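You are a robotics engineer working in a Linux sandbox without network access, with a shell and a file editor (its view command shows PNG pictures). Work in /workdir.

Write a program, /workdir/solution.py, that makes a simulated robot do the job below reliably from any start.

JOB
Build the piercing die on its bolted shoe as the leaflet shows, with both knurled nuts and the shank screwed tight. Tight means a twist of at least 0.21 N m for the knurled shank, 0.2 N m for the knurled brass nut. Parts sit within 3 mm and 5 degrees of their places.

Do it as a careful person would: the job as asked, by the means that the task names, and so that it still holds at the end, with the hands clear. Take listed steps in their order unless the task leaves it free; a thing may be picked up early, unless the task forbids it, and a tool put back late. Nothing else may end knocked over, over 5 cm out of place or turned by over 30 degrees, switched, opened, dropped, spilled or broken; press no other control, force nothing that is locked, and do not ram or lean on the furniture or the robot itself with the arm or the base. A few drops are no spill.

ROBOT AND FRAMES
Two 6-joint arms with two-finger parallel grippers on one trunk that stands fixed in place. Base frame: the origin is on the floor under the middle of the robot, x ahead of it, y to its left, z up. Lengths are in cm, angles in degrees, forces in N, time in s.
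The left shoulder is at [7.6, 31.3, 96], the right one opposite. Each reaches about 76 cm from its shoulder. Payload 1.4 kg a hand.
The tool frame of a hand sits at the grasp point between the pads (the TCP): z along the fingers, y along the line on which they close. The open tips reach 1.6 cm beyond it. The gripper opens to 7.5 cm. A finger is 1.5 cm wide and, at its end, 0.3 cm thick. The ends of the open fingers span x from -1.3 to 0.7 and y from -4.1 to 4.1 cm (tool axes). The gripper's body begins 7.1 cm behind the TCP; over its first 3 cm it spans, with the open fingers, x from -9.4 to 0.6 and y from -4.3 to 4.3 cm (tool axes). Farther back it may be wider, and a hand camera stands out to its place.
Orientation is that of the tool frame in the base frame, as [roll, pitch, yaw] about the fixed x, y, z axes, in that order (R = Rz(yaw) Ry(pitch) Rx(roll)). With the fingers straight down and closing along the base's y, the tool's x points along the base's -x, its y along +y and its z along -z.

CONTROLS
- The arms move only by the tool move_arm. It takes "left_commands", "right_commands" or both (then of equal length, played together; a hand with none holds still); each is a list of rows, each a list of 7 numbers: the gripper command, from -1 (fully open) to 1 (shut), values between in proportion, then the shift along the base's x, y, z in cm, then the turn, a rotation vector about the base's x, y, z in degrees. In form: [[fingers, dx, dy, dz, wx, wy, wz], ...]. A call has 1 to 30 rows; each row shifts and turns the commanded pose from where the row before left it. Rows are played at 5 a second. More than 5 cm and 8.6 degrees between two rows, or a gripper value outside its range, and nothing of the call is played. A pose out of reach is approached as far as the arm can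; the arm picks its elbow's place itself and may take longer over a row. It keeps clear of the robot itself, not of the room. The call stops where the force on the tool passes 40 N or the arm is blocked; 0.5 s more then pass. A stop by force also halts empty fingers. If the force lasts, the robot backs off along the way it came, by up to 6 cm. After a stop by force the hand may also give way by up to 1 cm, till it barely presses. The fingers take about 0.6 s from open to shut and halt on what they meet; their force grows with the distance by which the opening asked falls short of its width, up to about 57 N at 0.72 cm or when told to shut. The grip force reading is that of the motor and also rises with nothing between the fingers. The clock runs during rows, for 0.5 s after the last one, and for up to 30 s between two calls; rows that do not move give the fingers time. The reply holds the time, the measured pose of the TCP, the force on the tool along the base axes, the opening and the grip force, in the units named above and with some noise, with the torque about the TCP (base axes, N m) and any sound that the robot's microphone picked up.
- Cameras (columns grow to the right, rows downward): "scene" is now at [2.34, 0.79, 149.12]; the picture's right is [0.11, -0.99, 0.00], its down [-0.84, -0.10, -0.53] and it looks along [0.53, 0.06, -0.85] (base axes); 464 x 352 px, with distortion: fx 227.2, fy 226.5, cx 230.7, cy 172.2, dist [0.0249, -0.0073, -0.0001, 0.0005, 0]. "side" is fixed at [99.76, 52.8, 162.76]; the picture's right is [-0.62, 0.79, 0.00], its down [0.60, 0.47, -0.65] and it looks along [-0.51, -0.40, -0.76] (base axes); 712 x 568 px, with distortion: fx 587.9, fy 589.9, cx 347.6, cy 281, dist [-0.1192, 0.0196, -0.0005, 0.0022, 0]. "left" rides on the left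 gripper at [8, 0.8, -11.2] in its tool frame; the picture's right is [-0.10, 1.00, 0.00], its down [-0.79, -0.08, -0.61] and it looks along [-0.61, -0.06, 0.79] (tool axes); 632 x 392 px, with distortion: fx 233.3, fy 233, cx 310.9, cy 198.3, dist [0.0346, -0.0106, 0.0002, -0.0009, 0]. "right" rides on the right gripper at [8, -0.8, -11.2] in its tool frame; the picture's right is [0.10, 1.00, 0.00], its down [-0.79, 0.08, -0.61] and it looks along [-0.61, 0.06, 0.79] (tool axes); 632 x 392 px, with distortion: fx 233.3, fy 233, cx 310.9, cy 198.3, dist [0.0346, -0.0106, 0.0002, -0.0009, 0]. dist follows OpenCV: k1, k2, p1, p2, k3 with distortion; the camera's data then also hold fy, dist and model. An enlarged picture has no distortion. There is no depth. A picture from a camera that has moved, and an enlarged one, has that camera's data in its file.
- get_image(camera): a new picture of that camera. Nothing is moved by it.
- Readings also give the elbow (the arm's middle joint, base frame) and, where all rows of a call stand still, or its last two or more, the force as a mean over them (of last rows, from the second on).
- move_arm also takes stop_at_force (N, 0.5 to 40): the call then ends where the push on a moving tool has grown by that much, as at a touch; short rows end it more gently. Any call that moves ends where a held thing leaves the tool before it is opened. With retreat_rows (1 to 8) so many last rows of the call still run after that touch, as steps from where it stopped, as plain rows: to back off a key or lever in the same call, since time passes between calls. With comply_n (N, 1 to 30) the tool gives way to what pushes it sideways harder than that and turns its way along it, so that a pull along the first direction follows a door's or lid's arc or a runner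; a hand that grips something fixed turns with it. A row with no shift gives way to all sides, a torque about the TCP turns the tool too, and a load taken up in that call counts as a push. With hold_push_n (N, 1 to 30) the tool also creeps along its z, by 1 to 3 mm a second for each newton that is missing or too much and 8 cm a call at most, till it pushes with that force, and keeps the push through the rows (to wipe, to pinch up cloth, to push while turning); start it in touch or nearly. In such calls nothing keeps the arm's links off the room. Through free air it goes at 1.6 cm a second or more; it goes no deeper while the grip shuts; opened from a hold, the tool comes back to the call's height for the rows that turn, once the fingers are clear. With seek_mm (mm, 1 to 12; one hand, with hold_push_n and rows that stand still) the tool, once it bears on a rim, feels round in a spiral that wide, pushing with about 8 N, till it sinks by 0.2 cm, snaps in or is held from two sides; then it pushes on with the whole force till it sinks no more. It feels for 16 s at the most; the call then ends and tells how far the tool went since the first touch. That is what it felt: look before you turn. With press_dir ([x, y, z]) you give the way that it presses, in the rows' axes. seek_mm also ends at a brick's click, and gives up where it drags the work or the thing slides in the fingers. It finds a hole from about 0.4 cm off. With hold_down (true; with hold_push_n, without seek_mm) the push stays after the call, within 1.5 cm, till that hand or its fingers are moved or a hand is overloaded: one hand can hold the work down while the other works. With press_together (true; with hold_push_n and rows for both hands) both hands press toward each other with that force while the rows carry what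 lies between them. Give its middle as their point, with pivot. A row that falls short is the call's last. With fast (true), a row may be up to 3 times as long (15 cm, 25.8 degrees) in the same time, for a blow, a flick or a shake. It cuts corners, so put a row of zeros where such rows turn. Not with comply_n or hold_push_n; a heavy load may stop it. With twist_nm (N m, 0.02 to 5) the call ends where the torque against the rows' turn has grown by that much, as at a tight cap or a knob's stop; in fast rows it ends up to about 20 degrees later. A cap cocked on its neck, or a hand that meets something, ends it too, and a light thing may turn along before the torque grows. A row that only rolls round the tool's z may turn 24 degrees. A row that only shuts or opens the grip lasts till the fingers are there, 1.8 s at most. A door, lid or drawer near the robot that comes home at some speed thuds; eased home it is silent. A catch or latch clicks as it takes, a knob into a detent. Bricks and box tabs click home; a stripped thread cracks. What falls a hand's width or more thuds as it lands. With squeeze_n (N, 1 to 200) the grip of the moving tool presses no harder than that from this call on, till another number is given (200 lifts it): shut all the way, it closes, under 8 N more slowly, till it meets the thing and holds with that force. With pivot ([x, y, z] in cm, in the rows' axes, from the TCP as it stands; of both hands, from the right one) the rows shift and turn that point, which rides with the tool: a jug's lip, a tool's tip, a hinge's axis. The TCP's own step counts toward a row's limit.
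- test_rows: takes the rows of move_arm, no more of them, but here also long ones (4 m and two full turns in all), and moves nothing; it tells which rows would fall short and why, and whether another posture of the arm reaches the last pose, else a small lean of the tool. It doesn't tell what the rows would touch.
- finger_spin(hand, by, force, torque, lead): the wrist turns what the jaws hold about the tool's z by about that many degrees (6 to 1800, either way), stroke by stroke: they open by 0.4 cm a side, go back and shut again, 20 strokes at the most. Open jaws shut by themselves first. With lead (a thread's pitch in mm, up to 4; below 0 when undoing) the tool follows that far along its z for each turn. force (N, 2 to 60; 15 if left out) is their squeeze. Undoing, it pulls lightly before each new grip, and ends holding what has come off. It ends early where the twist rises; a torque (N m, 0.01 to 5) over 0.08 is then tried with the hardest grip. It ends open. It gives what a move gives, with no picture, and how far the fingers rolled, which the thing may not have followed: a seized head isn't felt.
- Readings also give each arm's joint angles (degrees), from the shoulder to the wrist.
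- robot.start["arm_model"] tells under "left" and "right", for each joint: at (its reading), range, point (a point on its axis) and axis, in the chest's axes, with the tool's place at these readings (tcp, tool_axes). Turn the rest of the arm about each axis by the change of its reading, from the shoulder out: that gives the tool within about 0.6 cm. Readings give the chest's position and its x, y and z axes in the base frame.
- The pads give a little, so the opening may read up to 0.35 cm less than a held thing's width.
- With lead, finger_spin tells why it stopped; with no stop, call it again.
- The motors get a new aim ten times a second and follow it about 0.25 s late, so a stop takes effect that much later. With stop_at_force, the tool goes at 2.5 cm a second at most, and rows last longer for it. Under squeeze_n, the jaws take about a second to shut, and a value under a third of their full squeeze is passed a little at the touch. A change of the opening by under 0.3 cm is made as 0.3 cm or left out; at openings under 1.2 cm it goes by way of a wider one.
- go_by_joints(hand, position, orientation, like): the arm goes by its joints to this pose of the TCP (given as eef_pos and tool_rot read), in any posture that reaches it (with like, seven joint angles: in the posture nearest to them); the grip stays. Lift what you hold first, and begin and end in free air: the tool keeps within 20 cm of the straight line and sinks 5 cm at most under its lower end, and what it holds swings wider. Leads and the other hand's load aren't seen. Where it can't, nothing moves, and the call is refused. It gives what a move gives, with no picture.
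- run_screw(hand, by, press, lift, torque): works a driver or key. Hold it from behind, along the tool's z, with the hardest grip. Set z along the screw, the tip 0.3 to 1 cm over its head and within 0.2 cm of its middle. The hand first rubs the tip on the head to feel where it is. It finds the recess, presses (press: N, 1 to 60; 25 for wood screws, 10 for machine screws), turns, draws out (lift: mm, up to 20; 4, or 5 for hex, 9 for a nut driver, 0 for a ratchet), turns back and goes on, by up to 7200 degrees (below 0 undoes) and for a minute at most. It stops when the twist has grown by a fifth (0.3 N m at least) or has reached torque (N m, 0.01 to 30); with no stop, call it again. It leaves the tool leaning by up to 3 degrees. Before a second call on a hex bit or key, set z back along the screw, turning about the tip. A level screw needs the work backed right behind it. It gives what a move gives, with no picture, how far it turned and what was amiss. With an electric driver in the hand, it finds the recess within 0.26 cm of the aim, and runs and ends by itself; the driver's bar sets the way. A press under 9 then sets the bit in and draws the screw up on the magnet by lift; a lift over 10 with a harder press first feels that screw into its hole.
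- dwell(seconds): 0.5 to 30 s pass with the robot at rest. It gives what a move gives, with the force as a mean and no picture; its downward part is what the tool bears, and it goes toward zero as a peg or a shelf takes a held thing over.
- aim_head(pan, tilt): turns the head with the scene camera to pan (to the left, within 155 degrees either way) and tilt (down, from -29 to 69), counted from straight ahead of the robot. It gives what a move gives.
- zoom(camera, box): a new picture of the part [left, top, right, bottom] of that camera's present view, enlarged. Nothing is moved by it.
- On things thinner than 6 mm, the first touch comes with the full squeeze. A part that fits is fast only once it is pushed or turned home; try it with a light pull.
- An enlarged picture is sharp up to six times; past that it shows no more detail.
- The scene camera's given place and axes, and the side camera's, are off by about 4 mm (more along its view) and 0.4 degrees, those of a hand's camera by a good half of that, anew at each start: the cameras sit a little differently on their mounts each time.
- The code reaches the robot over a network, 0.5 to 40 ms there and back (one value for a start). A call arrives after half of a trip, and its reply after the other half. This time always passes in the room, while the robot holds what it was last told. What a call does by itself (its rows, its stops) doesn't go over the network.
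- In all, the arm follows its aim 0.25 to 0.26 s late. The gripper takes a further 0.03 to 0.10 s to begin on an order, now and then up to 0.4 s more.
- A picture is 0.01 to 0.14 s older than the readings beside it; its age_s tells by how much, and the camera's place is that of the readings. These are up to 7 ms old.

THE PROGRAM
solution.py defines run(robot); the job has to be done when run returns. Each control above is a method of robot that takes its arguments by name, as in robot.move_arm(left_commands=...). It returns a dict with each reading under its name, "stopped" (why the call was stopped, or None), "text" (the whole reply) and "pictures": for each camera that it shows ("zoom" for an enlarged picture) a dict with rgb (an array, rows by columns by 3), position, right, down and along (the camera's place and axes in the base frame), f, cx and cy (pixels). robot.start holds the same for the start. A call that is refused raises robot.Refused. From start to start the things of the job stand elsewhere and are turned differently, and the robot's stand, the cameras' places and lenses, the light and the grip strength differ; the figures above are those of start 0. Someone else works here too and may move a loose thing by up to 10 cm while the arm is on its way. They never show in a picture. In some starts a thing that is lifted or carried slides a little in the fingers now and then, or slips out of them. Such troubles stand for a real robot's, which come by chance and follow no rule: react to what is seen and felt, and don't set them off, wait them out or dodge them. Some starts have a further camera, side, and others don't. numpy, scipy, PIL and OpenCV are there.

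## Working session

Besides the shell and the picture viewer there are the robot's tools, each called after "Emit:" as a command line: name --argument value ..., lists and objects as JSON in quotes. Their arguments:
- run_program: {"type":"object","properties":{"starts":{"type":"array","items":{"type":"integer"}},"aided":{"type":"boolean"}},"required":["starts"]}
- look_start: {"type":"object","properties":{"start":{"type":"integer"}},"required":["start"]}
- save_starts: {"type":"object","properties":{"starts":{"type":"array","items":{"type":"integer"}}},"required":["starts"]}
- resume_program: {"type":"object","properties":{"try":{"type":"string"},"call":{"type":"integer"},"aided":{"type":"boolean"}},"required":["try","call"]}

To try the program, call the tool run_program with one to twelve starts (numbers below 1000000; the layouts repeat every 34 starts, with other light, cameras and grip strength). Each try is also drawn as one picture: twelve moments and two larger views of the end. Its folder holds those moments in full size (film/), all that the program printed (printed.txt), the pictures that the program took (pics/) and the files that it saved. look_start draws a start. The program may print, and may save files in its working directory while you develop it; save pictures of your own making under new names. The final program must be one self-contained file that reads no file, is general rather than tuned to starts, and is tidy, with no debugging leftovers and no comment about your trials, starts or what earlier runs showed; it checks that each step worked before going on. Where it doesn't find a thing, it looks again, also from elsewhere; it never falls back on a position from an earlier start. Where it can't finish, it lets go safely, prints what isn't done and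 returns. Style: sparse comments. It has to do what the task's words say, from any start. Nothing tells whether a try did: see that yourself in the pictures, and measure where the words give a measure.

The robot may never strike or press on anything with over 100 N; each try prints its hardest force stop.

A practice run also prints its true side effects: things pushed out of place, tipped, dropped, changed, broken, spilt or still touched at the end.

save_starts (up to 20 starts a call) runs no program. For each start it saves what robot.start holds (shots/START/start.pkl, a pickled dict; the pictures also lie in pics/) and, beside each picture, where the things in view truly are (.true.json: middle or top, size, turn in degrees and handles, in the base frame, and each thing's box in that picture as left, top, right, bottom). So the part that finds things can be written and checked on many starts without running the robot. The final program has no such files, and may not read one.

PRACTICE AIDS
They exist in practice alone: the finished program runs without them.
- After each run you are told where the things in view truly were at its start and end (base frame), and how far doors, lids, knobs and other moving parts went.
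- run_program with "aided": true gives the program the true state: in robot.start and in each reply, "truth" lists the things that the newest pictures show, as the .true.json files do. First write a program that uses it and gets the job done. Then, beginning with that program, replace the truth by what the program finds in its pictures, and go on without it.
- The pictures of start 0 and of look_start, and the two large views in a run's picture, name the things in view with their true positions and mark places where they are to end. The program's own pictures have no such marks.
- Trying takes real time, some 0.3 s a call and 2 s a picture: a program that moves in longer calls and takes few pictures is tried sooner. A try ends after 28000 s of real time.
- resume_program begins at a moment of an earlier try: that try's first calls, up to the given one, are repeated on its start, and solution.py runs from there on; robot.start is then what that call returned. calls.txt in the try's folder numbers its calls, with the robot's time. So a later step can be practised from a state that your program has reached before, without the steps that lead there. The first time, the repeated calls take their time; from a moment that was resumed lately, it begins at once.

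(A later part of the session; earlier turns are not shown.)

```bash
cd /workdir; cat src/g_job.py src/x_try.py src/dev_main.py
```

```text
# ---------------------------------------------------------------- the job

def strictness(along, about, R=np.eye(3)):
    """Weights for a miss of pose, from what may be left along (cm) and about (degrees) the axes R."""
    return np.kron(np.eye(2), R.T) / np.r_[along, about][:, None]


def level_axes(pose):
    """Level axes whose y is the line on which the fingers close."""
    return swing(Y, pose[:3, 1] * (1, 1, 0)) if pose[1, 1] > -.99 else turn(180 * Z)


class Job:
    def __init__(self, robot):
        self.robot = robot
        self.arms = [Arm(robot, 'left'), Arm(robot, 'right')]
        self.shoe = self.corners = None
        self.fixtures, self.loose, self.built = [], [], {}

    @property
    def assembly(self):
        return [self.shoe, *self.built.values()]

    def things(self, without=None):
        return [b for b in self.assembly + self.fixtures + self.loose if b is not without]

    def near(self, body, distance=14):
        return [b for b in self.things(body) if norm(b.middle - body.middle) < b.shape.radius + distance]

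    def seat_pose(self, seat):
        return self.shoe.pose @ frame((seat.x, 0, seat.z))

    # ------------------------------------------------------------ getting about

    def travel(self, arm, goal, opening=None):
        for other in self.arms:
            if other is not arm:
                self.park(other)
        corners = route(Room(self.things(arm.held)), arm, goal, max(arm.opening, opening or 0))
        if opening:
            arm.set_opening(opening)
        if not arm.follow(arm.sweep(corners)):
            raise Trouble('stopped on the way')

    def park(self, arm):
        if abs(arm.q - arm.home).max() > 8:
            arm.follow(arm.sweep(route(Room(self.things(arm.held)), arm, arm.home, arm.opening)))

    # ------------------------------------------------------------ looking

    def survey(self):
        for arm in self.arms:
            self.park(arm)
        overview = take_overview(self.robot)
        self.corners = overview.corners
        leaflet = overview.leaflet()
        known = ([leaflet] if leaflet else []) + (self.assembly if self.shoe else [])
        wanted = [RACK] + [seat.shape for seat in SEATS if seat not in self.built] + ([] if self.shoe else [SHOE])
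        found = find_parts(overview, known, wanted)
        self.shoe = self.shoe or next((b for b in found if b.shape is SHOE), None)
        self.fixtures = [b for b in known + found if b.shape in (LEAFLET, RACK)]
        self.loose = [b for b in found if b.shape.grip]
        trace('survey', overview, known + found)  # dev
        if not self.shoe:
            raise Trouble('the shoe was not found')
        self.shoe.give = None

    def loosen_assembly(self):
        for seat, body in self.built.items():
            lean = .8 if body.shape is PILLAR else .2
            body.loosen(leeway((.05, .05, .02), (lean, lean, 0 if body.shape.round else .4)), 1.2 * Z)
            body.expected = min(equivalents(body.shape, self.seat_pose(seat)), key=lambda T: abs(T - body.pose).sum())

    def get_bearings(self, arm):
        """Learns how an arm's readings err, from views of the shoe."""
        toward = heading(self.shoe.position - base_of(arm.side))
        for spin in np.array([-55, 0, 55]) * arm.side:
            poses = np.array([flat(*self.shoe.middle, toward + spin) @ hinge(1, -tilt) @ DOWN @ frame(-EYE - far * arm.mount[:3, 2])
                              for far in (24, 28, 32) for tilt in (-10, 0, 10, 20)])
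            joints = arm.joints_for(poses)
            fine = (slack(joints) > 5) & (poses[:, 2, 3] > TABLE + 11) & (Room(self.things()).clearance(shifted(poses, -3 * Z), WIDEST) > 6)
            if fine.any():
                self.travel(arm, joints[fine.argmax()])
                view, hand = arm.picture(self.shoe.points(200), 4), arm.hand()
                score = lock_on([view], self.assembly, [hand], hand)
                refine([view], self.assembly, [hand], (2, 1.5), hand)
                note('bearings %s %.2f' % (arm.name, score), offset(hand), np.sqrt(np.diag(hand.give)))  # dev
                trace('bearings', view, self.assembly, hand)  # dev
                if score > .4:
                    arm.learn(hand)

    def look_at(self, arm, body, stray):
        """Fits a loose part, and the hand with it, in a new picture."""
        racked = body.shape in (PILLAR, PUNCH) and not is_lying(body.pose)
        lean = 1.5 if racked else .2 if body.position[2] < TABLE + .1 or is_lying(body.pose) else .7
        spin = 0 if body.shape.round and not is_lying(body.pose) else 1 + 5 * stray
        start, hand = body.pose, arm.hand()
        body.loosen(leeway((stray, stray, .04), (lean, lean, spin)))
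        view = arm.picture(body.points(200), .8 + 3 * stray)
        others = [hand, *self.near(body)]
        score = lock_on([view], [body], others, hand)
        refine([view], [body], others, (2, 1.5), hand)
        note('  look %s %.2f' % (body.name, score), 'body', offset(body), 'hand', offset(hand))  # dev
        trace('look', view, [body], *others)  # dev
        if score < .42:
            body.pose = start
            raise Trouble(f'the {body.name} is not where it was')
        arm.learn(hand)
        return body.pose @ inv(start)

    def look_in_hand(self, arm, view, others):
        held = arm.held
        pivot, R = apply(inv(held.pose), arm.pose[:3, 3] + arm.pose[:3, 2]), level_axes(arm.pose)
        start = held.pose
        for slip in (1, 4):
            held.pose = start
            held.loosen(leeway((.12 * slip, .06, .12 * slip), (.7, 1.2 * slip, 0 if held.shape.round else slip * (1.5 if held.shape is HOLDER else .7)), R), pivot)
            score = lock_on(view, [held], others)
            if score > .45:
                return score
        trace('lost', view[0], [held], *others)  # dev
        held.pose = start
        raise Trouble(f'the {held.name} was not seen in the hand')

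    def locate_hand(self, arm, views, others, held=None):
        """Fits the hand against the assembly, with more leeway if need be."""
        self.loosen_assembly()
        for extra in (0, 1):
            hand = arm.hand()
            hand.give = hand.give + extra * leeway(.4, .8)
            score = lock_on(views, self.assembly, [hand, *others], hand, held)
            if score > .5 or extra and score > .35:
                return hand
            note('  poor lock %.2f' % score)  # dev
            trace('poor', views[0], self.assembly, hand, *others)  # dev
            carry(hand, arm.pose, [*views, *filter(None, [held])])
        raise Trouble('the assembly was not recognised')

    def look_at_seat(self, arm, seat):
        """Fits the held part and the hand against the assembly."""
        held = arm.held
        P = held.points(300)
        mouth = apply(self.shoe.pose, (seat.x, 0, seat.entry))
        views = [arm.picture(np.vstack([P, mouth]), .6)] if held.shape.round else []
        around = self.shoe.points(400)
        views.append(arm.picture(np.vstack([P, around[norm((around - mouth)[:, :2]) < (7 if held.shape.round else 12)]]), .8))
        own = self.look_in_hand(arm, views, [arm.hand(), *self.assembly])
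        hand = self.locate_hand(arm, views[::-1], [held], held)
        refine(views, [held, *self.assembly], [hand], (3, 2, 1.5), hand, held)
        note('  seat look %.2f %.2f' % (own, agreement(views[-1], self.assembly, [hand, held])), 'held', offset(held), 'hand', offset(hand))  # dev
        for view in views: trace('seat', view, [held, *self.assembly], hand)  # dev
        arm.in_hand = inv(hand.pose) @ held.pose
        arm.learn(hand)

    # ------------------------------------------------------------ taking and setting down

    def take(self, body, carry):
        arm, shape = carry.arm, body.shape
        opening, goal = min(shape.grip.width + 1.2, WIDEST), carry.start @ carry.grasp
        cloud, sink = hand_cloud(round(opening, 1))
        above = max(-(Room(self.things()).gap(apply(goal, cloud)) - sink).min(), 0) + 2.5
        close = min(body.points()[:, 2].max() - apply(goal, TIP * Z)[2] + .7, 2.2)
        self.travel(arm, lifted(arm, arm.joints_for(goal), goal[2, 3] + above), opening)
        goal = self.look_at(arm, body, .6) @ goal
        for height in [4.5] * int(above > 7.5) + [close]:
            arm.glide(shifted(goal, height * Z), 2.5)
            goal = self.look_at(arm, body, .1) @ goal
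        R = level_axes(goal)
        arm.trim(shifted(goal, close * Z), strictness((.15, .12, .5), (1.5, 2, 3 if shape.round else 1), R), TIP * Z, 2)
        arm.glide(goal, .8)
        arm.trim(goal, strictness((.2, .15, .1), (1.5, 2, 3 if shape.round else 1.5), R), TIP * Z, 2)
        note('  before grip', difference(goal, arm.pose, TIP * Z), arm.force)  # dev
        arm.work_fingers(0)
        note('  gripped', arm.opening, arm.reply[arm.name + '_grasp_force'], difference(goal, arm.pose, TIP * Z), arm.force)  # dev
        if not -.5 < arm.opening - shape.grip.width < .3:
            raise Trouble(f'the fingers missed the {body.name}')
        found = inv(arm.pose) @ goal @ inv(carry.grasp)
        pads = apply(inv(found), Z) * (shape in (BLOCK, STRIPPER), 0, 1)
        across = found[:3, 1] if shape in (BLOCK, STRIPPER) else np.cross(found[:3, 2], np.cross(Y, found[:3, 2]))
        squared = nudged(found, np.r_[0, 0, 0, turn_of(swing(across * np.sign(across[1]), Y))], apply(found, pads))
        arm.held, arm.in_hand = body, shifted(squared, -Y * apply(squared, pads)[1])
        self.loose.remove(body)
        if not arm.glide(shifted(arm.pose, 3.2 * Z), 1.2, touching=shape in (PILLAR, PUNCH)):
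            raise Trouble(f'the {body.name} could not be lifted')

    def let_go(self, arm, spare=.7):
        body = arm.held
        arm.work_fingers(body.shape.grip.width + spare)
        arm.held = None
        clear = body.points()[:, 2].max() - apply(arm.pose, TIP * Z)[2]
        arm.follow(arm.sweep([arm.q, lifted(arm, arm.q, arm.pose[2, 3] + 1.2), lifted(arm, arm.q, arm.pose[2, 3] + max(clear + 1, 2))]))
        return body

    def set_down(self, carry):
        arm, body, end = carry.arm, carry.arm.held, carry.end
        goal = end @ inv(arm.in_hand)
        self.travel(arm, lifted(arm, arm.joints_for(goal), goal[2, 3] + 3))
        view, hand = arm.picture(body.points(200), 1.2), arm.hand()
        self.look_in_hand(arm, [view], [hand])
        arm.in_hand = inv(arm.pose) @ body.pose
        goal = end @ inv(arm.in_hand)
        arm.glide(shifted(goal, .6 * Z))
        for depth in (.3, .8):
            arm.glide(shifted(goal, -depth * Z), .4, touching=True)
            note('  set down', difference(goal, arm.pose), arm.force)  # dev
            if arm.pose[2, 3] - goal[2, 3] > .2 - depth:
                break
        place = body.middle
        self.let_go(arm, 1.2)
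        body.pose = end if is_lying(end) or not body.shape.round else flat(*end[:2, 3], TABLE)
        body.pose = shifted(body.pose, (place - apply(end, body.shape.middle)) * (1, 1, 0))
        self.loose.append(body)

    # ------------------------------------------------------------ fitting parts

    def mouth(self, seat, like):
        """The pose of a part that just enters its seat, turned like the given pose."""
        guides = [b for b in self.assembly if b.shape is seat.guide]
        if not seat.shape.round and len(guides) == 2:
            a, b = (apply(g.pose, (0, 0, seat.entry + TABLE - g.position[2])) for g in guides)
            place, yaw = (a + b) / 2, heading(a - b)
        else:
            place = apply(self.shoe.pose, (seat.x, 0, seat.entry))
            guide = min(guides, key=lambda g: norm(g.position - place))
            place = apply(guide.pose @ inv(guide.expected), place) if guide is not self.shoe else place
            yaw = heading(guide.pose[:3, 0])
        turned = heading(like[:3, 0])
        return flat(*place, turned if seat.shape.round else turned + wrap(yaw - turned, 180))

    def steer(self, arm, pose, tries=4):
        """Brings the foot of the held part over a pose."""
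        shape = arm.held.shape
        weights = strictness((.045, .045, .12), (1, 1, 6) if shape.round else (1.2, 1.2, .45 / (shape.radius / 5.7)))
        arm.trim(pose @ inv(arm.in_hand), weights, arm.in_hand[:3, 3], tries)

    def lower(self, arm, pose, pace=.4):
        """Lowers the held part to a pose and tells how far above it that has ended."""
        arm.follow(arm.line(pose @ inv(arm.in_hand), pace, arm.in_hand[:3, 3]), touching=True)
        note('  lowered', difference(pose, arm.held.pose), arm.force, arm.reply['stopped'] or '')  # dev
        return arm.held.position[2] - pose[2, 3]

    def enter(self, arm, seat, like):
        """Brings the held part into the mouth of its seat."""
        depth = min(seat.entry - seat.z - seat.drop, .7)
        goal = shifted(self.mouth(seat, like), (2.3 if seat.shape is HOLDER else 1.3) * Z) @ inv(arm.in_hand)
        self.travel(arm, arm.joints_for(goal))
        self.look_at_seat(arm, seat)
        for _ in range(3):
            arm.glide(shifted(self.mouth(seat, like), .45 * Z) @ inv(arm.in_hand), 1)
            self.look_at_seat(arm, seat)
            mouth = self.mouth(seat, like)
            note('  over mouth', difference(mouth, arm.held.pose))  # dev
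            self.steer(arm, shifted(mouth, np.clip(arm.held.position[2] - mouth[2, 3], .2, .5) * Z))
            note('  steered', difference(mouth, arm.held.pose), arm.force)  # dev
            if self.lower(arm, shifted(mouth, -depth * Z)) < depth - .45 and seat.shape not in (NUT, SHANK):
                return
            for k in range(3):
                self.look_at_seat(arm, seat)
                mouth = self.mouth(seat, like)
                miss = difference(mouth, arm.held.pose)
                note('  probed', miss)  # dev
                if miss[2] < -.4 or seat.shape in (NUT, SHANK) and norm(miss[:2]) < .1:
                    return
                if k == 2:
                    break
                if SEEK and seat.shape not in (NUT, SHANK):
                    arm.send([[1.] + [0.] * 6] * 2, hold_push_n=8, seek_mm=5, press_dir=[0, 0, -1])
                    note('  sought', difference(mouth, arm.held.pose), arm.force)  # dev
                else:
                    self.slide_in(arm, mouth)
        raise Trouble(f'the {seat.shape.name} did not go in')

    def slide_in(self, arm, mouth):
        """Draws a part that bears on the rim across the mouth."""
        miss, foot = difference(arm.held.pose, mouth), arm.held.position
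        way = miss[:3] * (1, 1, 0)
        way += unit(way) * .25 * min(1, norm(way) / .08)
        poses = [nudged(arm.pose, np.r_[way * share - Z * (.4 + .2 * share), miss[3:] * share * (1, 1, not arm.held.shape.round)], foot)
                 for share in np.linspace(0, 1, 7)]
        arm.follow(arm.joints_for(np.array(poses)), touching=True)
        note('  slid', difference(mouth, arm.held.pose), arm.force)  # dev

    def insert(self, carry, seat):
        arm = carry.arm
        self.enter(arm, seat, carry.end)
        if seat.shape in (NUT, SHANK):
            return self.screw(arm, seat)
        home = shifted(self.mouth(seat, carry.end), (seat.z + seat.drop - seat.entry) * Z)
        if arm.held.position[2] - home[2, 3] > .3:
            self.lower(arm, home, .8)
        body = self.let_go(arm)
        self.check(arm, seat, body)

    def screw(self, arm, seat):
        body = arm.held
        checkpoint(self)  # dev
        for k in range(5):
            reply = self.robot.finger_spin(hand=arm.name, by=360 if k == 0 else 1440, force=15, torque=.3, lead=1.25)
            arm.aim, arm.held = None, None
            arm.read(reply)
            arm.set_opening(arm.opening)
            note('  spun', arm.q, arm.opening, apply(inv(self.shoe.pose), apply(arm.pose, TIP * Z)))  # dev
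            body.pose = shifted(self.seat_pose(seat), Z * (body.position[2] - TABLE - seat.z))
            self.check(arm, seat, body, True)
            if body.position[2] - TABLE - seat.z < .1:
                break
        arm.follow(arm.sweep([arm.q, lifted(arm, arm.q, arm.pose[2, 3] + 4)]))

    def check(self, arm, seat, body, high=False):
        """Makes sure that a part that was let go is at its seat."""
        self.built.pop(seat, None)
        nominal = min(equivalents(body.shape, self.seat_pose(seat)), key=lambda T: abs(T - body.pose).sum())
        body.pose = shifted(nominal, Z * (body.position[2] - nominal[2, 3]) * high)
        body.loosen(leeway((.06, .06, .4), (1, 1, 0 if body.shape.round else .5)))
        P = body.points(300)
        around = self.shoe.points(400)
        views = [arm.picture(np.vstack([P, around[norm((around - body.position)[:, :2]) < 5]]), .8)]
        hand = self.locate_hand(arm, views, [body])
        score = lock_on(views, [body], [hand, *self.assembly])
        refine(views, [body, *self.assembly], [hand], (3, 2, 1.5), hand)
        note('  check %s %.2f' % (body.name, score), difference(nominal, body.pose), 'hand', offset(hand))  # dev
        trace('check', views[0], [body, *self.assembly], hand)  # dev
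        arm.learn(hand)
        self.built[seat] = body

    def choose(self, seat):
        options = []
        for body in self.loose:
            if body.shape is seat.shape:
                room = Room(self.things(body))
                carry = plan_carry(room, self.corners, self.arms, body, seat_station(room, self.arms, seat, self.seat_pose(seat)))
                options += [(body, carry)] if carry else []
        if not options:
            raise Trouble(f'no {seat.shape.name} can be taken')
        return min(options, key=lambda option: option[1].cost)

    def fit(self, seat):
        for _ in range(5):
            body, carry = self.choose(seat)
            note(body.name.upper(), seat.x, carry.arm.name, 'cost %.1f' % carry.cost, 'tilt %.0f' % heading((-carry.grasp[2, 2], carry.grasp[0, 2])), body.position, 'final' if carry.final else carry.end[:3, 3])  # dev
            self.take(body, carry)
            if carry.final:
                return self.insert(carry, seat)
            self.set_down(carry)

    def prepare(self):
        for arm in self.arms:
            arm.find_fingers()
            note('mount', arm.mount[:3, 3])  # dev
        self.survey()
        for arm in self.arms:
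            self.get_bearings(arm)

    def recover(self):
        for arm in self.arms:
            if arm.held and abs(arm.opening - arm.held.shape.grip.width) < .5:
                raise Trouble('still holding')
            arm.held = None
        self.survey()


def run(robot):
    robot = Counted(robot)
    try:
        job = resumed(robot)
        if not job:
            job = Job(robot)
            job.prepare()
        for seat in SEATS:
            for attempt in range(2):
                if seat not in job.built:
                    checkpoint(job)
                    try:
                        job.fit(seat)
                    except Trouble as e:
                        note('TROUBLE', e)
                        job.recover()
            if seat not in job.built:
                break
        checkpoint(job)
    except Exception:
        traceback.print_exc(file=sys.stdout)


import os, sys, pickle, time, traceback
sys.stdout = open('log.txt', 'w', buffering=1)
np.set_printoptions(precision=2, suppress=True, linewidth=200)
DEV = dict(calls=0, t=0.0, n=0, pics=0)
SH = {s.name: s for s in (SHOE, RACK, LEAFLET, BLOCK, STRIPPER, HOLDER, BUTTON, PIN, SPACER, NUT, PILLAR, SPRING, BUSH, PUNCH, DISC, SHANK)}
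os.makedirs('tr', exist_ok=True)
START = int(os.getcwd().split('start')[-1].split('_')[0])
SEEK = START % 2 == 0


def note(*a):
    print('%d %.0f' % (DEV['calls'], DEV['t']), *a)


def trace(tag, view, bodies, *others):
    im = view.rgb.copy()
    for b in bodies:
        P, _ = outline(view, b, [*bodies, *others], 5)
        for u, v in view.project(apply(b.pose, P)) if len(P) else []:
            im[int(round(v)), int(round(u))] = (255, 0, 255)
    name = 'tr/%04d_%s' % (DEV['calls'], tag)
    while os.path.exists(name + '.jpg'): name += '_'
    cv2.imwrite(name + '.jpg', im[..., ::-1], [cv2.IMWRITE_JPEG_QUALITY, 92])
    pack = lambda b: (b.name, b.pose, b.give, b.expected, b.pivot, b.shape.solids[0].half * 2 if b.name == 'hand' else 0)
    pickle.dump(dict(png=cv2.imencode('.webp', view.rgb, [cv2.IMWRITE_WEBP_QUALITY, 97])[1], f=view.f, centre=view.centre, pose=view.pose,
                     bodies=[pack(b) for b in bodies], others=[pack(b) for b in others]), open(name + '.pkl', 'wb'))


class Counted:
    Refused = None

    def __init__(self, robot):
        self.robot, self.start, self.Refused = robot, robot.start, robot.Refused

    def __getattr__(self, name):
        def call(**kw):
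            t0 = time.time()
            r = getattr(self.robot, name)(**kw)
            DEV.setdefault('real', {}).setdefault(name, []).append(time.time() - t0)
            DEV['calls'] += 1
            DEV['t'] = r.get('t', DEV['t'])
            if 't' in r:
                pickle.dump((name, kw, {k: v for k, v in r.items() if k not in ('pictures', 'arm_model')}), open('moves.pkl', 'ab'))
                DEV['last'] = {k: v for k, v in r.items() if k != 'pictures'}
            if r.get('stopped') or name == 'finger_spin' or 'seek_mm' in kw or 'sound' in r.get('text', '').lower() or 'hear' in r.get('text', '').lower():
                note('   >>', name, r.get('stopped'), '|', ' / '.join(l for l in r['text'].split('\n') if not l.startswith(('left_', 'right_', 'chest', 'head', 't:')))[:500])
            return r
        return call


def checkpoint(job):
    import io
    class P(pickle.Pickler):
        def persistent_id(self, o):
            if isinstance(o, Shape) and o.name in SH: return ('shape', o.name)
            if isinstance(o, Seat): return ('seat', SEATS.index(o))
            if isinstance(o, Counted): return ('robot', '')
            if isinstance(o, type) and globals().get(o.__name__) is o and o.__module__ == Job.__module__: return ('class', o.__name__)
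    os.makedirs('state', exist_ok=True)
    P(open('state/%d.pkl' % DEV['calls'], 'wb')).dump((job, dict(DEV)))
    note('checkpoint', {k: (len(v), round(sum(v))) for k, v in DEV.get('real', {}).items()}, 'cpu %.0f' % time.process_time())


def resumed(robot):
    if robot.start['t'] < .01:
        return None
    class U(pickle.Unpickler):
        def persistent_load(self, p):
            return {'shape': SH.get, 'seat': lambda k: SEATS[k], 'robot': lambda k: robot, 'class': globals().get}[p[0]](p[1])
    job, dev = U(open(open('/workdir/resume.txt').read().strip(), 'rb')).load()
    DEV.update(dev)
    for arm in job.arms:
        note('resumed', robot.start['t'], dev['t'], robot.start.get(arm.name + '_eef_pos'), dev['last'][arm.name + '_eef_pos'])
    return job
```

```bash
cd /workdir; cat src/c_fit.py src/d_find.py
```

```text
# ---------------------------------------------------------------- fitting models to pictures

class View:
    """An undistorted picture and the pose of its camera."""

    def __init__(self, pic):
        self.f, self.centre = pic['f'], np.array([pic['cx'], pic['cy']])
        rgb = np.ascontiguousarray(pic['rgb'])
        if pic.get('dist') is not None:
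            lens = np.array([[self.f, 0, pic['cx']], [0, pic.get('fy', self.f), pic['cy']], [0, 0, 1]])
            square = np.array([[self.f, 0, pic['cx']], [0, self.f, pic['cy']], [0, 0, 1]])
            rgb = cv2.undistort(rgb, lens, np.array(pic['dist'], float), None, square)
        u, _, v = np.linalg.svd(np.c_[pic['right'], pic['down'], pic['along']])
        self.pose = frame(pic['position'], u @ v)
        self.rgb = rgb
        self.size = np.array(rgb.shape[1::-1])
        soft = cv2.GaussianBlur(rgb.astype(np.float32), (0, 0), .8)
        self.tones = cv2.transform(soft, np.array([[.33, .34, .33], [.75, -.75, 0], [.4, .4, -.8]]))
        rows = self.tones[::4]
        grain = np.median((norm(np.diff(rows, axis=1)) / (rows[:, 1:, 0] + 25))[rows[:, 1:, 0] > 0])
        self.faint = max(.012, 1.6 * grain)

    @property
    def eye(self):
        return self.pose[:3, 3]

    def project(self, P):
        C = apply(inv(self.pose), P)
        return C[..., :2] / np.maximum(C[..., 2:], 1e-3) * self.f + self.centre

    def ray(self, uv):
        uv = (np.asarray(uv, float) - self.centre) / self.f
        return np.concatenate([uv, np.ones(uv.shape[:-1] + (1,))], -1) @ self.pose[:3, :3].T

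    def on_level(self, uv, z):
        d = self.ray(uv)
        return self.eye + d * ((z - self.eye[2]) / np.minimum(d[..., 2:], -1e-3))

    def inside(self, uv, margin=3):
        return np.all((uv > margin) & (uv < self.size - 1 - margin), -1)

    def normals(self, P, D):
        along = unit(self.project(P + .01 * D) - self.project(P))
        return np.c_[-along[:, 1], along[:, 0]]

    @cached_property
    def edges(self):
        """Edge direction at doubled angle, saturated in contrast."""
        gx, gy = (cv2.Sobel(self.tones, -1, *d) for d in ((1, 0), (0, 1)))
        scale = (8 * (self.tones[..., 0] + 25)) ** 2
        xx, yy, xy = (np.einsum('ijk,ijk->ij', a, b) / scale for a, b in ((gx, gx), (gy, gy), (gx, gy)))
        around = cv2.GaussianBlur(xx + yy, (0, 0), 2.5)
        return np.dstack([xx - yy, 2 * xy]) / (.5 * (xx + yy) + around + np.float32(1.5 * self.faint) ** 2)[..., None]

    def nearest_edges(self, uv, n, reach):
        step = .5 if reach <= 4 else 1.0
        offsets = np.arange(-reach - 2 * step, reach + 2.1 * step, step)
        line = uv[:, None] + offsets[:, None] * n[:, None]
        along = 1.3 * np.c_[-n[:, 1], n[:, 0]][:, None]
        tones = sum(sample(self.tones, line + k * along) for k in (-1, 0, 1)) / 3
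        slope = norm(tones[:, 2:] - tones[:, :-2]) / (2 * step)
        a, b, c = slope[:, :-2], slope[:, 1:-1], slope[:, 2:]
        contrast = b / (tones[:, 2:-2, 0] + 25)
        place = offsets[2:-2] + step * .5 * (a - c) / np.minimum(a - 2 * b + c, -1e-6)
        clear = contrast ** 2 / (contrast ** 2 + (2 * self.faint) ** 2)
        merit = ((b >= a) & (b > c) & (contrast > self.faint)) * clear * np.exp(-(place / reach) ** 2 * 1.5)
        rows, best = np.arange(len(uv)), merit.argmax(1)
        found = merit[rows, best] > 0
        return np.where(found, place[rows, best], 0), found * clear[rows, best]


def sample(image, uv):
    shape = uv.shape[:-1]
    uv = uv.reshape(-1, 2).astype(np.float32)
    rows = np.zeros((len(uv) // 512 + 1, 512, 2), np.float32)
    rows.reshape(-1, 2)[:len(uv)] = uv
    got = cv2.remap(image, rows, None, cv2.INTER_LINEAR, borderMode=cv2.BORDER_REPLICATE)
    return got.reshape(len(rows) * 512, -1)[:len(uv)].reshape(shape + image.shape[2:])


def support(field, uv, n):
    """How well the edges of a picture run along model points with normals n, point by point."""
    both = sample(field, uv)
    return both[..., 0] * (n[:, 0] ** 2 - n[:, 1] ** 2) + both[..., 1] * 2 * n[:, 0] * n[:, 1]


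def outline(view, body, others=(), spacing=4.0):
    """Points (body frame) on those edges of a body that a view shows, and the edges' directions."""
    step = spacing * norm(body.middle - view.eye) / view.f
    P, D = body.edges(view.eye, step)
    W = apply(body.pose, P)
    keep = view.inside(view.project(W)) & ((W - view.eye) @ view.pose[:3, 2] > 2)
    P, D, W = P[keep], D[keep], W[keep]
    for other in others:
        if other is not body and len(P):
            keep = ~other.hides(W, view.eye, .1 if other.name == 'hand' else -.015)
            P, D, W = P[keep], D[keep], W[keep]
    return P, D


def drawn(view, body, P, D, pose=None):
    pose = body.pose if pose is None else pose
    W = apply(pose, P)
    return view.project(W), view.normals(W, D @ pose[:3, :3].T)


def match(view, body, others=()):
    """Mean edge support of a body as it is posed, and the number of points behind it."""
    P, D = outline(view, body, others, 2.5)
    if len(P) < 8:
        return 0.0, len(P)
    uv, n = drawn(view, body, P, D)
    return float(np.max([support(view.edges, uv + k * n, n) for k in (-.7, 0, .7)], 0).mean()), len(P)


def slide(field, uv, n, reach, blur):
    """Edge support for every shift of a drawn outline within reach (pixels)."""
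    low = np.floor(uv.min(0)).astype(int) - int(2 * blur)
    size = np.ceil(uv.max(0)).astype(int) - low + 1 + int(2 * blur)
    at = np.rint(uv - low).astype(int)
    stencil = np.zeros((size[1], size[0], 2), np.float32)
    np.add.at(stencil, (at[:, 1], at[:, 0]), np.c_[n[:, 0] ** 2 - n[:, 1] ** 2, 2 * n[:, 0] * n[:, 1]] / len(uv))
    move = np.float32([[1, 0, reach - low[0]], [0, 1, reach - low[1]]])
    window = cv2.warpAffine(field, move, tuple(int(s) for s in size + 2 * reach), flags=cv2.INTER_NEAREST)
    return cv2.matchTemplate(window, cv2.GaussianBlur(stencil, (0, 0), blur), cv2.TM_CCORR)


def peak(score):
    _, best, _, at = cv2.minMaxLoc(score)
    return best, np.array(at, float)


def offset(body):
    """Shift of the pivot and turn that have led a loosened body away from where it was expected."""
    return difference(body.expected, body.pose, body.pivot)


def carry(hand, pose, riders):
    move, hand.pose = pose @ inv(hand.pose), pose
    for rider in riders:
        rider.pose = move @ rider.pose
        if getattr(rider, 'expected', None) is not None:
            rider.expected = move @ rider.expected


def sensitivity(view, W, n, body, movers, hand, held):
    """How far points W of a body move in a picture, along n, for each shift and turn of the movers."""
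    C = apply(inv(view.pose), W)
    pull = np.c_[n, -(n * C[:, :2]).sum(1) / C[:, 2]] * (view.f / C[:, 2:]) @ view.pose[:3, :3].T
    J = np.zeros((len(W), len(movers), 6))
    for mover, sign in ((body, 1), (None if body is held else hand, -1)):
        if mover in movers:
            J[:, movers.index(mover)] = sign * np.c_[pull, np.radians(np.cross(W - apply(mover.pose, mover.pivot), pull))]
    return J.reshape(len(W), -1)


def advance(movers, step, views, hand, held):
    for mover, d in zip(movers, step.reshape(-1, 6)):
        riders = [*views, *filter(None, [held])] if mover is hand else []
        carry(mover, nudged(mover.pose, d, apply(mover.pose, mover.pivot)), riders)


def refine(views, bodies, others=(), reaches=(6, 4, 3, 2, 1.5, 1.5), hand=None, held=None):
    """Moves the loosened bodies till their edges lie on those of the views, which ride on the hand if one is given."""
    movers = [b for b in [*bodies, hand] if b is not None and b.give is not None]
    prior = block_diag(*(np.linalg.inv(b.give) for b in movers))
    everything = [*bodies, *(o for o in others if o not in bodies)]
    for k, reach in enumerate(reaches):
        if k % 3 == 0:
            lines = [(v, b, *outline(v, b, everything)) for v in views for b in bodies]
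        rows = [(np.zeros((1, len(prior))), [0.], [0.])]
        for view, body, P, D in lines:
            if len(P) >= 4:
                uv, n = drawn(view, body, P, D)
                miss, weight = view.nearest_edges(uv, n, reach)
                J = sensitivity(view, apply(body.pose, P), n, body, movers, hand, held)
                rows.append((J, miss, weight / max(1, len(P) / 120)))
        J, miss, weight = (np.concatenate(v) for v in zip(*rows))
        back = -prior @ np.concatenate([offset(b) for b in movers])
        step, noise = np.zeros(len(prior)), max(.5, reach / 3)
        for _ in range(4):
            w = weight / (1 + ((miss - J @ step) / noise) ** 2) / (3 * noise) ** 2
            info = prior + J.T @ (J * w[:, None])
            step = np.linalg.solve(info, back + J.T @ (w * miss))
        advance(movers, step, views, hand, held)
    spread = np.linalg.inv(info)
    for k, mover in enumerate(movers):
        mover.spread = spread[6 * k:6 * k + 6, 6 * k:6 * k + 6]


def agreement(view, bodies, others):
    found = [match(view, b, [*bodies, *others]) for b in bodies]
    return sum(score * count for score, count in found) / max(sum(count for _, count in found), 40)


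def lock_on(views, bodies, others=(), hand=None, held=None):
    """Searches the first view over all the leeway of the bodies and the hand, fits there, and tells how well."""
    view = views[0]
    movers = [b for b in [*bodies, hand] if b is not None and b.give is not None]
    lines = [(b, *outline(view, b, [*bodies, *others])) for b in bodies]
    lines = [(*drawn(view, b, P, D), np.stack([sensitivity(view, apply(b.pose, P), np.tile(e, (len(P), 1)), b, movers, hand, held)
                                               for e in np.eye(2)], 1)) for b, P, D in lines if len(P)]
    if sum(len(line[0]) for line in lines) < 15:
        return 0.0
    uv, n, G = (np.concatenate(v) for v in zip(*lines))
    give, mean = block_diag(*(b.give for b in movers)), G.mean(0)
    drift = mean @ give @ mean.T + np.eye(2)
    gain = give @ mean.T @ np.linalg.inv(drift)
    draws = np.random.default_rng(0).multivariate_normal(np.zeros(len(give)), give - gain @ mean @ give, 60, check_valid='ignore')
    draws[0] = 0
    warp = np.sqrt(np.mean(((G @ draws.T) * n[..., None]).sum(1) ** 2))
    scale = float(np.clip(2 / warp, .25, .7))
    field = cv2.resize(view.edges, None, fx=scale, fy=scale, interpolation=cv2.INTER_AREA)
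    reach = int(min(3.5 * np.sqrt(drift.diagonal().max()) + 4, 260) * scale)
    grid = np.stack(np.meshgrid(*[np.arange(-reach, reach + 1) / scale] * 2), -1)
    likely = np.exp(-((grid @ np.linalg.inv(drift)) * grid).sum(-1) / 40).astype(np.float32)
    peaks = []
    for draw in draws[:int(np.clip(8 * (warp * scale) ** 2, 4, 60))]:
        score, at = peak(slide(field, (uv + G @ draw + .5) * scale - .5, n, reach, 1.2) * likely)
        peaks.append((score, draw + gain @ (at - reach) / scale))
    things = [*movers, *views, *filter(None, [held])]

    def state():
        return [(thing, thing.pose, getattr(thing, 'expected', None)) for thing in things]

    def restore(saved):
        for thing, pose, expected in saved:
            thing.pose, thing.expected = pose, expected

    start, tried = state(), []
    for _, step in sorted(peaks, key=lambda p: -p[0])[:4]:
        restore(start)
        advance(movers, step, views, hand, held)
        refine([view], bodies, others, (12, 9, 7, 5, 3, 2) if scale < .4 else (6, 4, 3, 2), hand, held)
        tried.append((agreement(view, bodies, others), state()))
        if tried[-1][0] > .62:
            break
    score, best = max(tried, key=lambda t: t[0])
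    restore(best)
    return score


# ---------------------------------------------------------------- finding things

CELL, CORNER, CELLS = .2, np.array([-10., -100.]), (550, 1000)
BENCH = np.array([[16, -95.], [78, 95.]])


def cells(P):
    at = ((P[..., :2] - CORNER) / CELL).astype(int)
    return np.clip(at[..., 0], 0, CELLS[0] - 1), np.clip(at[..., 1], 0, CELLS[1] - 1)


def relief(bodies):
    """The height of the table and all that is on it, cell by cell."""
    heights = np.full(CELLS, TABLE, np.float32)
    for body in bodies:
        P = body.points()
        np.maximum.at(heights, cells(P), P[:, 2].astype(np.float32))
    return heights


def disc(radius):
    return cv2.getStructuringElement(cv2.MORPH_ELLIPSE, (2 * round(radius) + 1,) * 2)


class Overview(View):
    """Pictures from one place, joined into one that looks straight down, with maps of its colours."""

    SCALE = 12.0

    def __init__(self, views):
        eye, (low, high) = views[0].eye, BENCH
        f, (cy, cx) = self.SCALE * (eye[2] - TABLE), (high - eye[:2]) * self.SCALE
        size = tuple(int(s) for s in (high - low)[::-1] * self.SCALE)
        total = np.zeros(size[::-1] + (4,), np.float32)
        for view in views:
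            free = np.pad(np.ones(view.size[::-1] - 2, np.uint8), 1)
            weight = np.minimum(cv2.distanceTransform(free, cv2.DIST_L2, 3), 10)[..., None]
            lens = np.array([[view.f, 0, view.centre[0]], [0, view.f, view.centre[1]], [0, 0, 1]])
            H = np.array([[f, 0, cx], [0, f, cy], [0, 0, 1]]) @ np.array([-Y, -X, -Z]) @ view.pose[:3, :3] @ np.linalg.inv(lens)
            total += cv2.warpPerspective(np.dstack([view.rgb * weight, weight]), H, size, flags=cv2.INTER_CUBIC)
        rgb = np.clip(total[..., :3] / np.maximum(total[..., 3:], .1), 0, 255).astype(np.uint8)
        super().__init__(dict(rgb=rgb, f=f, cx=cx, cy=cy, position=eye, right=-Y, down=-X, along=-Z))
        self.seen = total[..., 3] > 1
        self.hues = -np.diff(np.log(cv2.GaussianBlur(rgb, (0, 0), 1) + np.float32(4)), axis=2)
        hues = self.hues[::3, ::3][self.seen[::3, ::3]]
        woody = hues[(hues[:, 1] > .1) & (hues[:, 1] < .6)]
        self.hues -= np.median(woody if len(woody) else hues, 0)
        self.tints = {name: np.clip(2.5 - 2 * np.hypot(self.hues[..., 0] - a, self.hues[..., 1] - b) / stray, 0, 1) * self.seen
                      for name, (a, b, stray) in TINTS.items()}
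        self.strange = np.max([self.tints[name] for name in TINTS if name not in ('wood', 'beech')], 0)

    def table(self):
        """Corners of the table top."""
        wood = cv2.morphologyEx((self.tints['wood'] > .5).astype(np.uint8), cv2.MORPH_OPEN, np.ones((13, 13)))
        rim = max(cv2.findContours(wood, cv2.RETR_EXTERNAL, cv2.CHAIN_APPROX_SIMPLE)[0], key=cv2.contourArea)
        return self.on_level(cv2.convexHull(rim)[:, 0], TABLE)

    def keep_to(self, corners):
        self.corners = corners
        top, over = (self.within(P) for P in (corners, np.vstack([corners, corners + 5 * Z])))
        self.strange *= cv2.erode(top, disc(8))
        for tint in self.tints.values():
            tint *= over

    def within(self, P):
        return cv2.fillConvexPoly(np.zeros(self.seen.shape, np.uint8), cv2.convexHull(self.project(P).astype(np.int32)), 1)

    def leaflet(self):
        """The leaflet's stand, from the lower rim of the largest pale patch at the back."""
        pale = (self.tints['grey'] > .5) & (self.tones[..., 0] > .8 * np.median(self.tones[..., 0][self.tints['wood'] > .5]))
        pale = cv2.morphologyEx(pale.astype(np.uint8), cv2.MORPH_OPEN, np.ones((3, 3)))
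        _, labels, stats, _ = cv2.connectedComponentsWithStats(pale)
        back = [k for k in range(1, len(stats)) if stats[k, 2] > 25 * self.SCALE and stats[k, 1] < 5 * self.SCALE]
        if not back:
            return None
        patch = labels == max(back, key=lambda k: stats[k, 4])
        columns = np.flatnonzero(patch.any(0))
        rim = self.on_level(np.c_[columns, len(patch) - 1 - patch[::-1, columns].argmax(0)], TABLE)
        lines = [(a, unit(b - a)) for a, b in zip(rim[::5], rim[len(rim) // 3::5])]
        on_line = max((rim[norm(np.cross(rim - a, d)) < .25] for a, d in lines), key=len)
        return Body(LEAFLET, flat(*(on_line[0] + on_line[-1]) / 2, heading(on_line[0] - on_line[-1])) @ frame(R=turn(X * 22)))

    def explain(self, body, others=()):
        """Takes a found body's edges and colour out of the search for further things."""
        mask = np.zeros(self.seen.shape, np.uint8)
        uv = np.rint(self.project(apply(body.pose, outline(self, body, others, 1)[0]))).astype(int)
        mask[uv[:, 1], uv[:, 0]] = 1
        self.edges[cv2.dilate(mask, disc(2)) > 0] = 0
        uv = self.project(body.points())
        uv = np.rint(uv[self.inside(uv)]).astype(int)
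        mask[uv[:, 1], uv[:, 0]] = 1
        self.strange[cv2.dilate(mask, disc(7)) > 0] = 0
        if body.shape not in (SHOE, BLOCK):
            self.tints[body.shape.tint][cv2.dilate(mask, disc(2)) > 0] = 0

    def patches(self, tint=None, least=.25):
        """Middles and areas of the patches that no found body explains, largest first."""
        mask = (self.strange * (self.tints[tint] if tint else 1) > .5).astype(np.uint8)
        mask = cv2.morphologyEx(cv2.morphologyEx(mask, cv2.MORPH_OPEN, disc(1)), cv2.MORPH_CLOSE, disc(4))
        _, _, stats, middles = cv2.connectedComponentsWithStats(mask)
        found = zip(middles[1:], stats[1:, 4] / self.SCALE ** 2)
        return sorted((p for p in found if p[1] > least), key=lambda p: -p[1])

    def hints(self, shape, rests, count):
        """Likely places and rests of a shape, by the rims and colour of its top alone, and the middle of each rest's top."""
        coarse = shape.radius > 5
        step = 5 if coarse else 2 if len(rests) > 1 else 1
        field = cv2.GaussianBlur(self.edges, (0, 0), .6 * step + .3).reshape(-1, 2)
        tint = self.tints[shape.tint]
        near = cv2.blur(tint, (int(self.SCALE * (4 if coarse else 1.5)),) * 2)
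        spots = np.argwhere(near[::step, ::step] > (.4 if coarse else .2))[:, ::-1] * step
        best, which, tops = np.zeros(len(spots)), np.zeros(len(spots), int), []
        for k, rest in enumerate(rests):
            body = Body(shape, rest)
            P, D = body.edges(body.middle + 50 * Z, max(.15, shape.radius / 15))
            P, D = apply(rest, P), D @ rest[:3, :3].T
            tops.append(np.array([*body.middle[:2], np.median(P[:, 2])]))
            level = abs(P[:, 2] - tops[k][2]) < .4
            face = body.points(600)
            face = face[face[:, 2] > tops[k][2] - .2][:30]
            scale = -self.f / (self.eye[2] - TABLE - tops[k][2])

            def places(points, spots):
                uv = np.rint((points - tops[k])[:, 1::-1] * scale).astype(int)
                return (spots @ (1, self.size[0]))[:, None] + uv @ (1, self.size[0])

            cover = tint.ravel().take(places(face, spots), mode='clip').mean(1)
            good = np.flatnonzero(cover > (.55 if coarse else .25))
            a, b = D[level, 0], -D[level, 1]
            rims = field.take(places(P[level], spots[good]), 0, mode='clip').reshape(len(good), 2 * len(a))
            score = rims @ np.c_[a * a - b * b, 2 * a * b].ravel().astype(np.float32) / len(a) * np.minimum(cover[good], .8)
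            better = score > best[good]
            best[good[better]], which[good[better]] = score[better], k
        found = []
        while len(found) < count and len(best) and best.max() > .04:
            i = best.argmax()
            found.append((spots[i], which[i]))
            best[norm(spots - spots[i]) < self.SCALE * min(shape.radius * .6, 1.5)] = 0
        return found, tops

    def rate(self, body, others):
        P, D = outline(self, body, others, 2)
        share = len(P) / max(len(outline(self, body, (), 2)[0]), 1)
        uv, n = drawn(self, body, P, D)
        seen = sample(self.seen.astype(np.uint8), uv) > 0
        face = body.points(150)
        face = face[~np.any([o.hides(face, self.eye, 0) for o in others] + [np.zeros(len(face))], 0)]
        if seen.sum() < 12 or len(face) < 10:
            return 0.0
        rims = np.max([support(self.edges, uv + k * n, n) for k in (-.7, 0, .7)], 0)[seen].mean()
        cover = sample(self.tints[body.shape.tint], self.project(face)).mean()
        return rims * min(1, .4 + cover * (3 if body.shape is PILLAR else 1.2)) * min(1, .5 + share * seen.mean())

    def aimed(self, body):
        """Shifts a body by up to 1.5 cm to where its whole outline fits best, and tells how well."""
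        P, D = outline(self, body, (), 3)
        if len(P) < 8:
            return 0.0
        uv, n = drawn(self, body, P, D)
        score, at = peak(slide(self.edges, uv, n, 18, 1.2))
        body.pose = shifted(body.pose, self.on_level(self.project(body.middle) + at - 18, body.middle[2]) - body.middle)
        return score

    def search(self, shape, rests, known, count):
        """Fitted and rated bodies of a shape, on the table or on known things."""
        heights, found = relief(known), []
        hints, tops = self.hints(shape, rests, count)
        if shape.round:
            hints += [(uv, 0) for uv, _ in self.patches(shape.tint)[:count] if all(norm(uv - h[0]) > 5 for h in hints)]
        for uv, k in hints:
            levels = np.arange(TABLE + 14, TABLE + .5, -.05)
            below = heights[cells(self.on_level(uv, levels[:, None] + tops[k][2]))]
            perches = [*below[abs(below - levels) < .04][:1]] if shape.radius < 3.5 else []
            for z in [TABLE] + perches:
                tries = range(len(rests)) if shape.round else {k, (k + len(rests) // 2) % len(rests)} if shape is RACK else [k]
                bodies = [Body(shape, shifted(rests[i], self.on_level(uv, z + tops[i][2]) - tops[i])) for i in tries]
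                for body in sorted(bodies, key=self.aimed)[-2:] if shape.round or shape is RACK else bodies:
                    near = [o for o in known if norm((o.middle - body.middle)[:2]) < o.shape.radius + shape.radius + 12]
                    refine([self], [body.loosen(leeway((.5, .5, 0), (0, 0, 8)))], near, (4, 3, 2, 1.5) if len(rests) > 1 else (2, 1.5))
                    if inland(self.corners, body.middle) > 0 and not any(clash(body, o) for o in near):
                        found.append((self.rate(body, near), body))
        return found


def inland(corners, p):
    return cv2.pointPolygonTest(corners[:, :2].astype(np.float32), (float(p[0]), float(p[1])), True)


def clash(a, b):
    if norm(a.middle - b.middle) > a.shape.radius + b.shape.radius:
        return False
    small, large = sorted((a, b), key=lambda body: body.shape.radius)
    P = small.points(300)
    return np.mean(large.distance(P) < -.15) > .04 or (large.shape.round and np.mean(
        norm(np.cross(P - large.position, large.axis)) < large.shape.grip.width / 2) > .5 and abs(a.middle - b.middle)[2] < 1.5)


def rests_of(shape, fallen=False):
    """The poses in which a shape may rest on a level top at the origin."""
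    if not shape.round:
        return [flat(0, 0, 0, yaw) for yaw in np.arange(0, 360 if shape is RACK else 180, 40 / shape.radius)]
    if not fallen:
        return [np.eye(4)]
    span = 180 if shape in (BUTTON, SPRING, PILLAR) else 360
    return [flat(0, 0, 0, yaw) @ shape.lying for yaw in np.arange(0, span, min(20, 25 / shape.radius))]


def take_overview(robot, pan=0, tilt=57):
    robot.aim_head(pan=pan, tilt=tilt)
    whole = View(robot.get_image(camera='scene')['pictures']['scene'])
    uv = whole.project(np.stack(np.meshgrid(np.arange(19, 77, 2.), np.arange(-82, 83, 2.), TABLE + 1), -1).reshape(-1, 3))
    uv = uv[whole.inside(uv, -4)]
    (w, h), tiles = whole.size * whole.f / 1100, []
    for top in np.arange(max(uv[:, 1].min() - 6, 0), uv[:, 1].max(), h - 4):
        band = np.clip(uv[abs(uv[:, 1] - top - h / 2) < h / 2 + 6, 0], 0, whole.size[0])
        top = min(top, whole.size[1] - h)
        for left in np.linspace(band.min(), band.max() - w, int((np.ptp(band) - 4) / (w - 4)) + 1):
            box = np.round([left, top, left + w, top + h], 1).tolist()
            tiles.append(View(robot.zoom(camera='scene', box=box)['pictures']['zoom']))
    overview = Overview(tiles)
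    overview.keep_to(overview.table())
    return overview


def find_parts(overview, known, wanted):
    """Finds as many as it can of the wanted shapes, the plain ones first so that they explain their edges."""
    known, wanted, found = list(known), list(wanted), []

    def accept(score, body):
        note('  found %s %.2f' % (body.name, score), body.position, 'lying' if is_lying(body.pose) else '')  # dev
        wanted.remove(body.shape)
        found.append(body)
        known.append(body)
        overview.explain(body, known)

    def racked(rack):
        for x, bore in RACK_HOLES:
            for shape in (PILLAR, PUNCH):
                if shape in wanted and 0 < bore - shape.solids[0].outside[1, 1] < .2:
                    body = Body(shape, rack.pose @ frame((x, 0, .6))).loosen(leeway((.1, .1, 0), (2, 2, 0)), Z)
                    refine([overview], [body], known, (4, 3, 2, 1.5))
                    if overview.rate(body, known) > .25:
                        accept(overview.rate(body, known), body)

    for body in known:
        overview.explain(body, known)
    for group in ([SHOE], [RACK], [HOLDER], [STRIPPER], [BLOCK], [DISC, SPRING, SPACER, BUSH, NUT, SHANK], [BUTTON], [PIN]):
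        rated = [hit for shape in group if shape in wanted for fallen in ((False, True) if shape in (SHANK, PIN) else (False,))
                 for hit in overview.search(shape, rests_of(shape, fallen), known, wanted.count(shape) + 4)]
        for score, body in sorted(rated, key=lambda hit: -hit[0]):
            if score > .3 and body.shape in wanted and not any(clash(body, other) for other in known):
                accept(score, body)
        for rack in [body for body in known if body.shape is RACK and RACK in group]:
            racked(rack)
    return found
```

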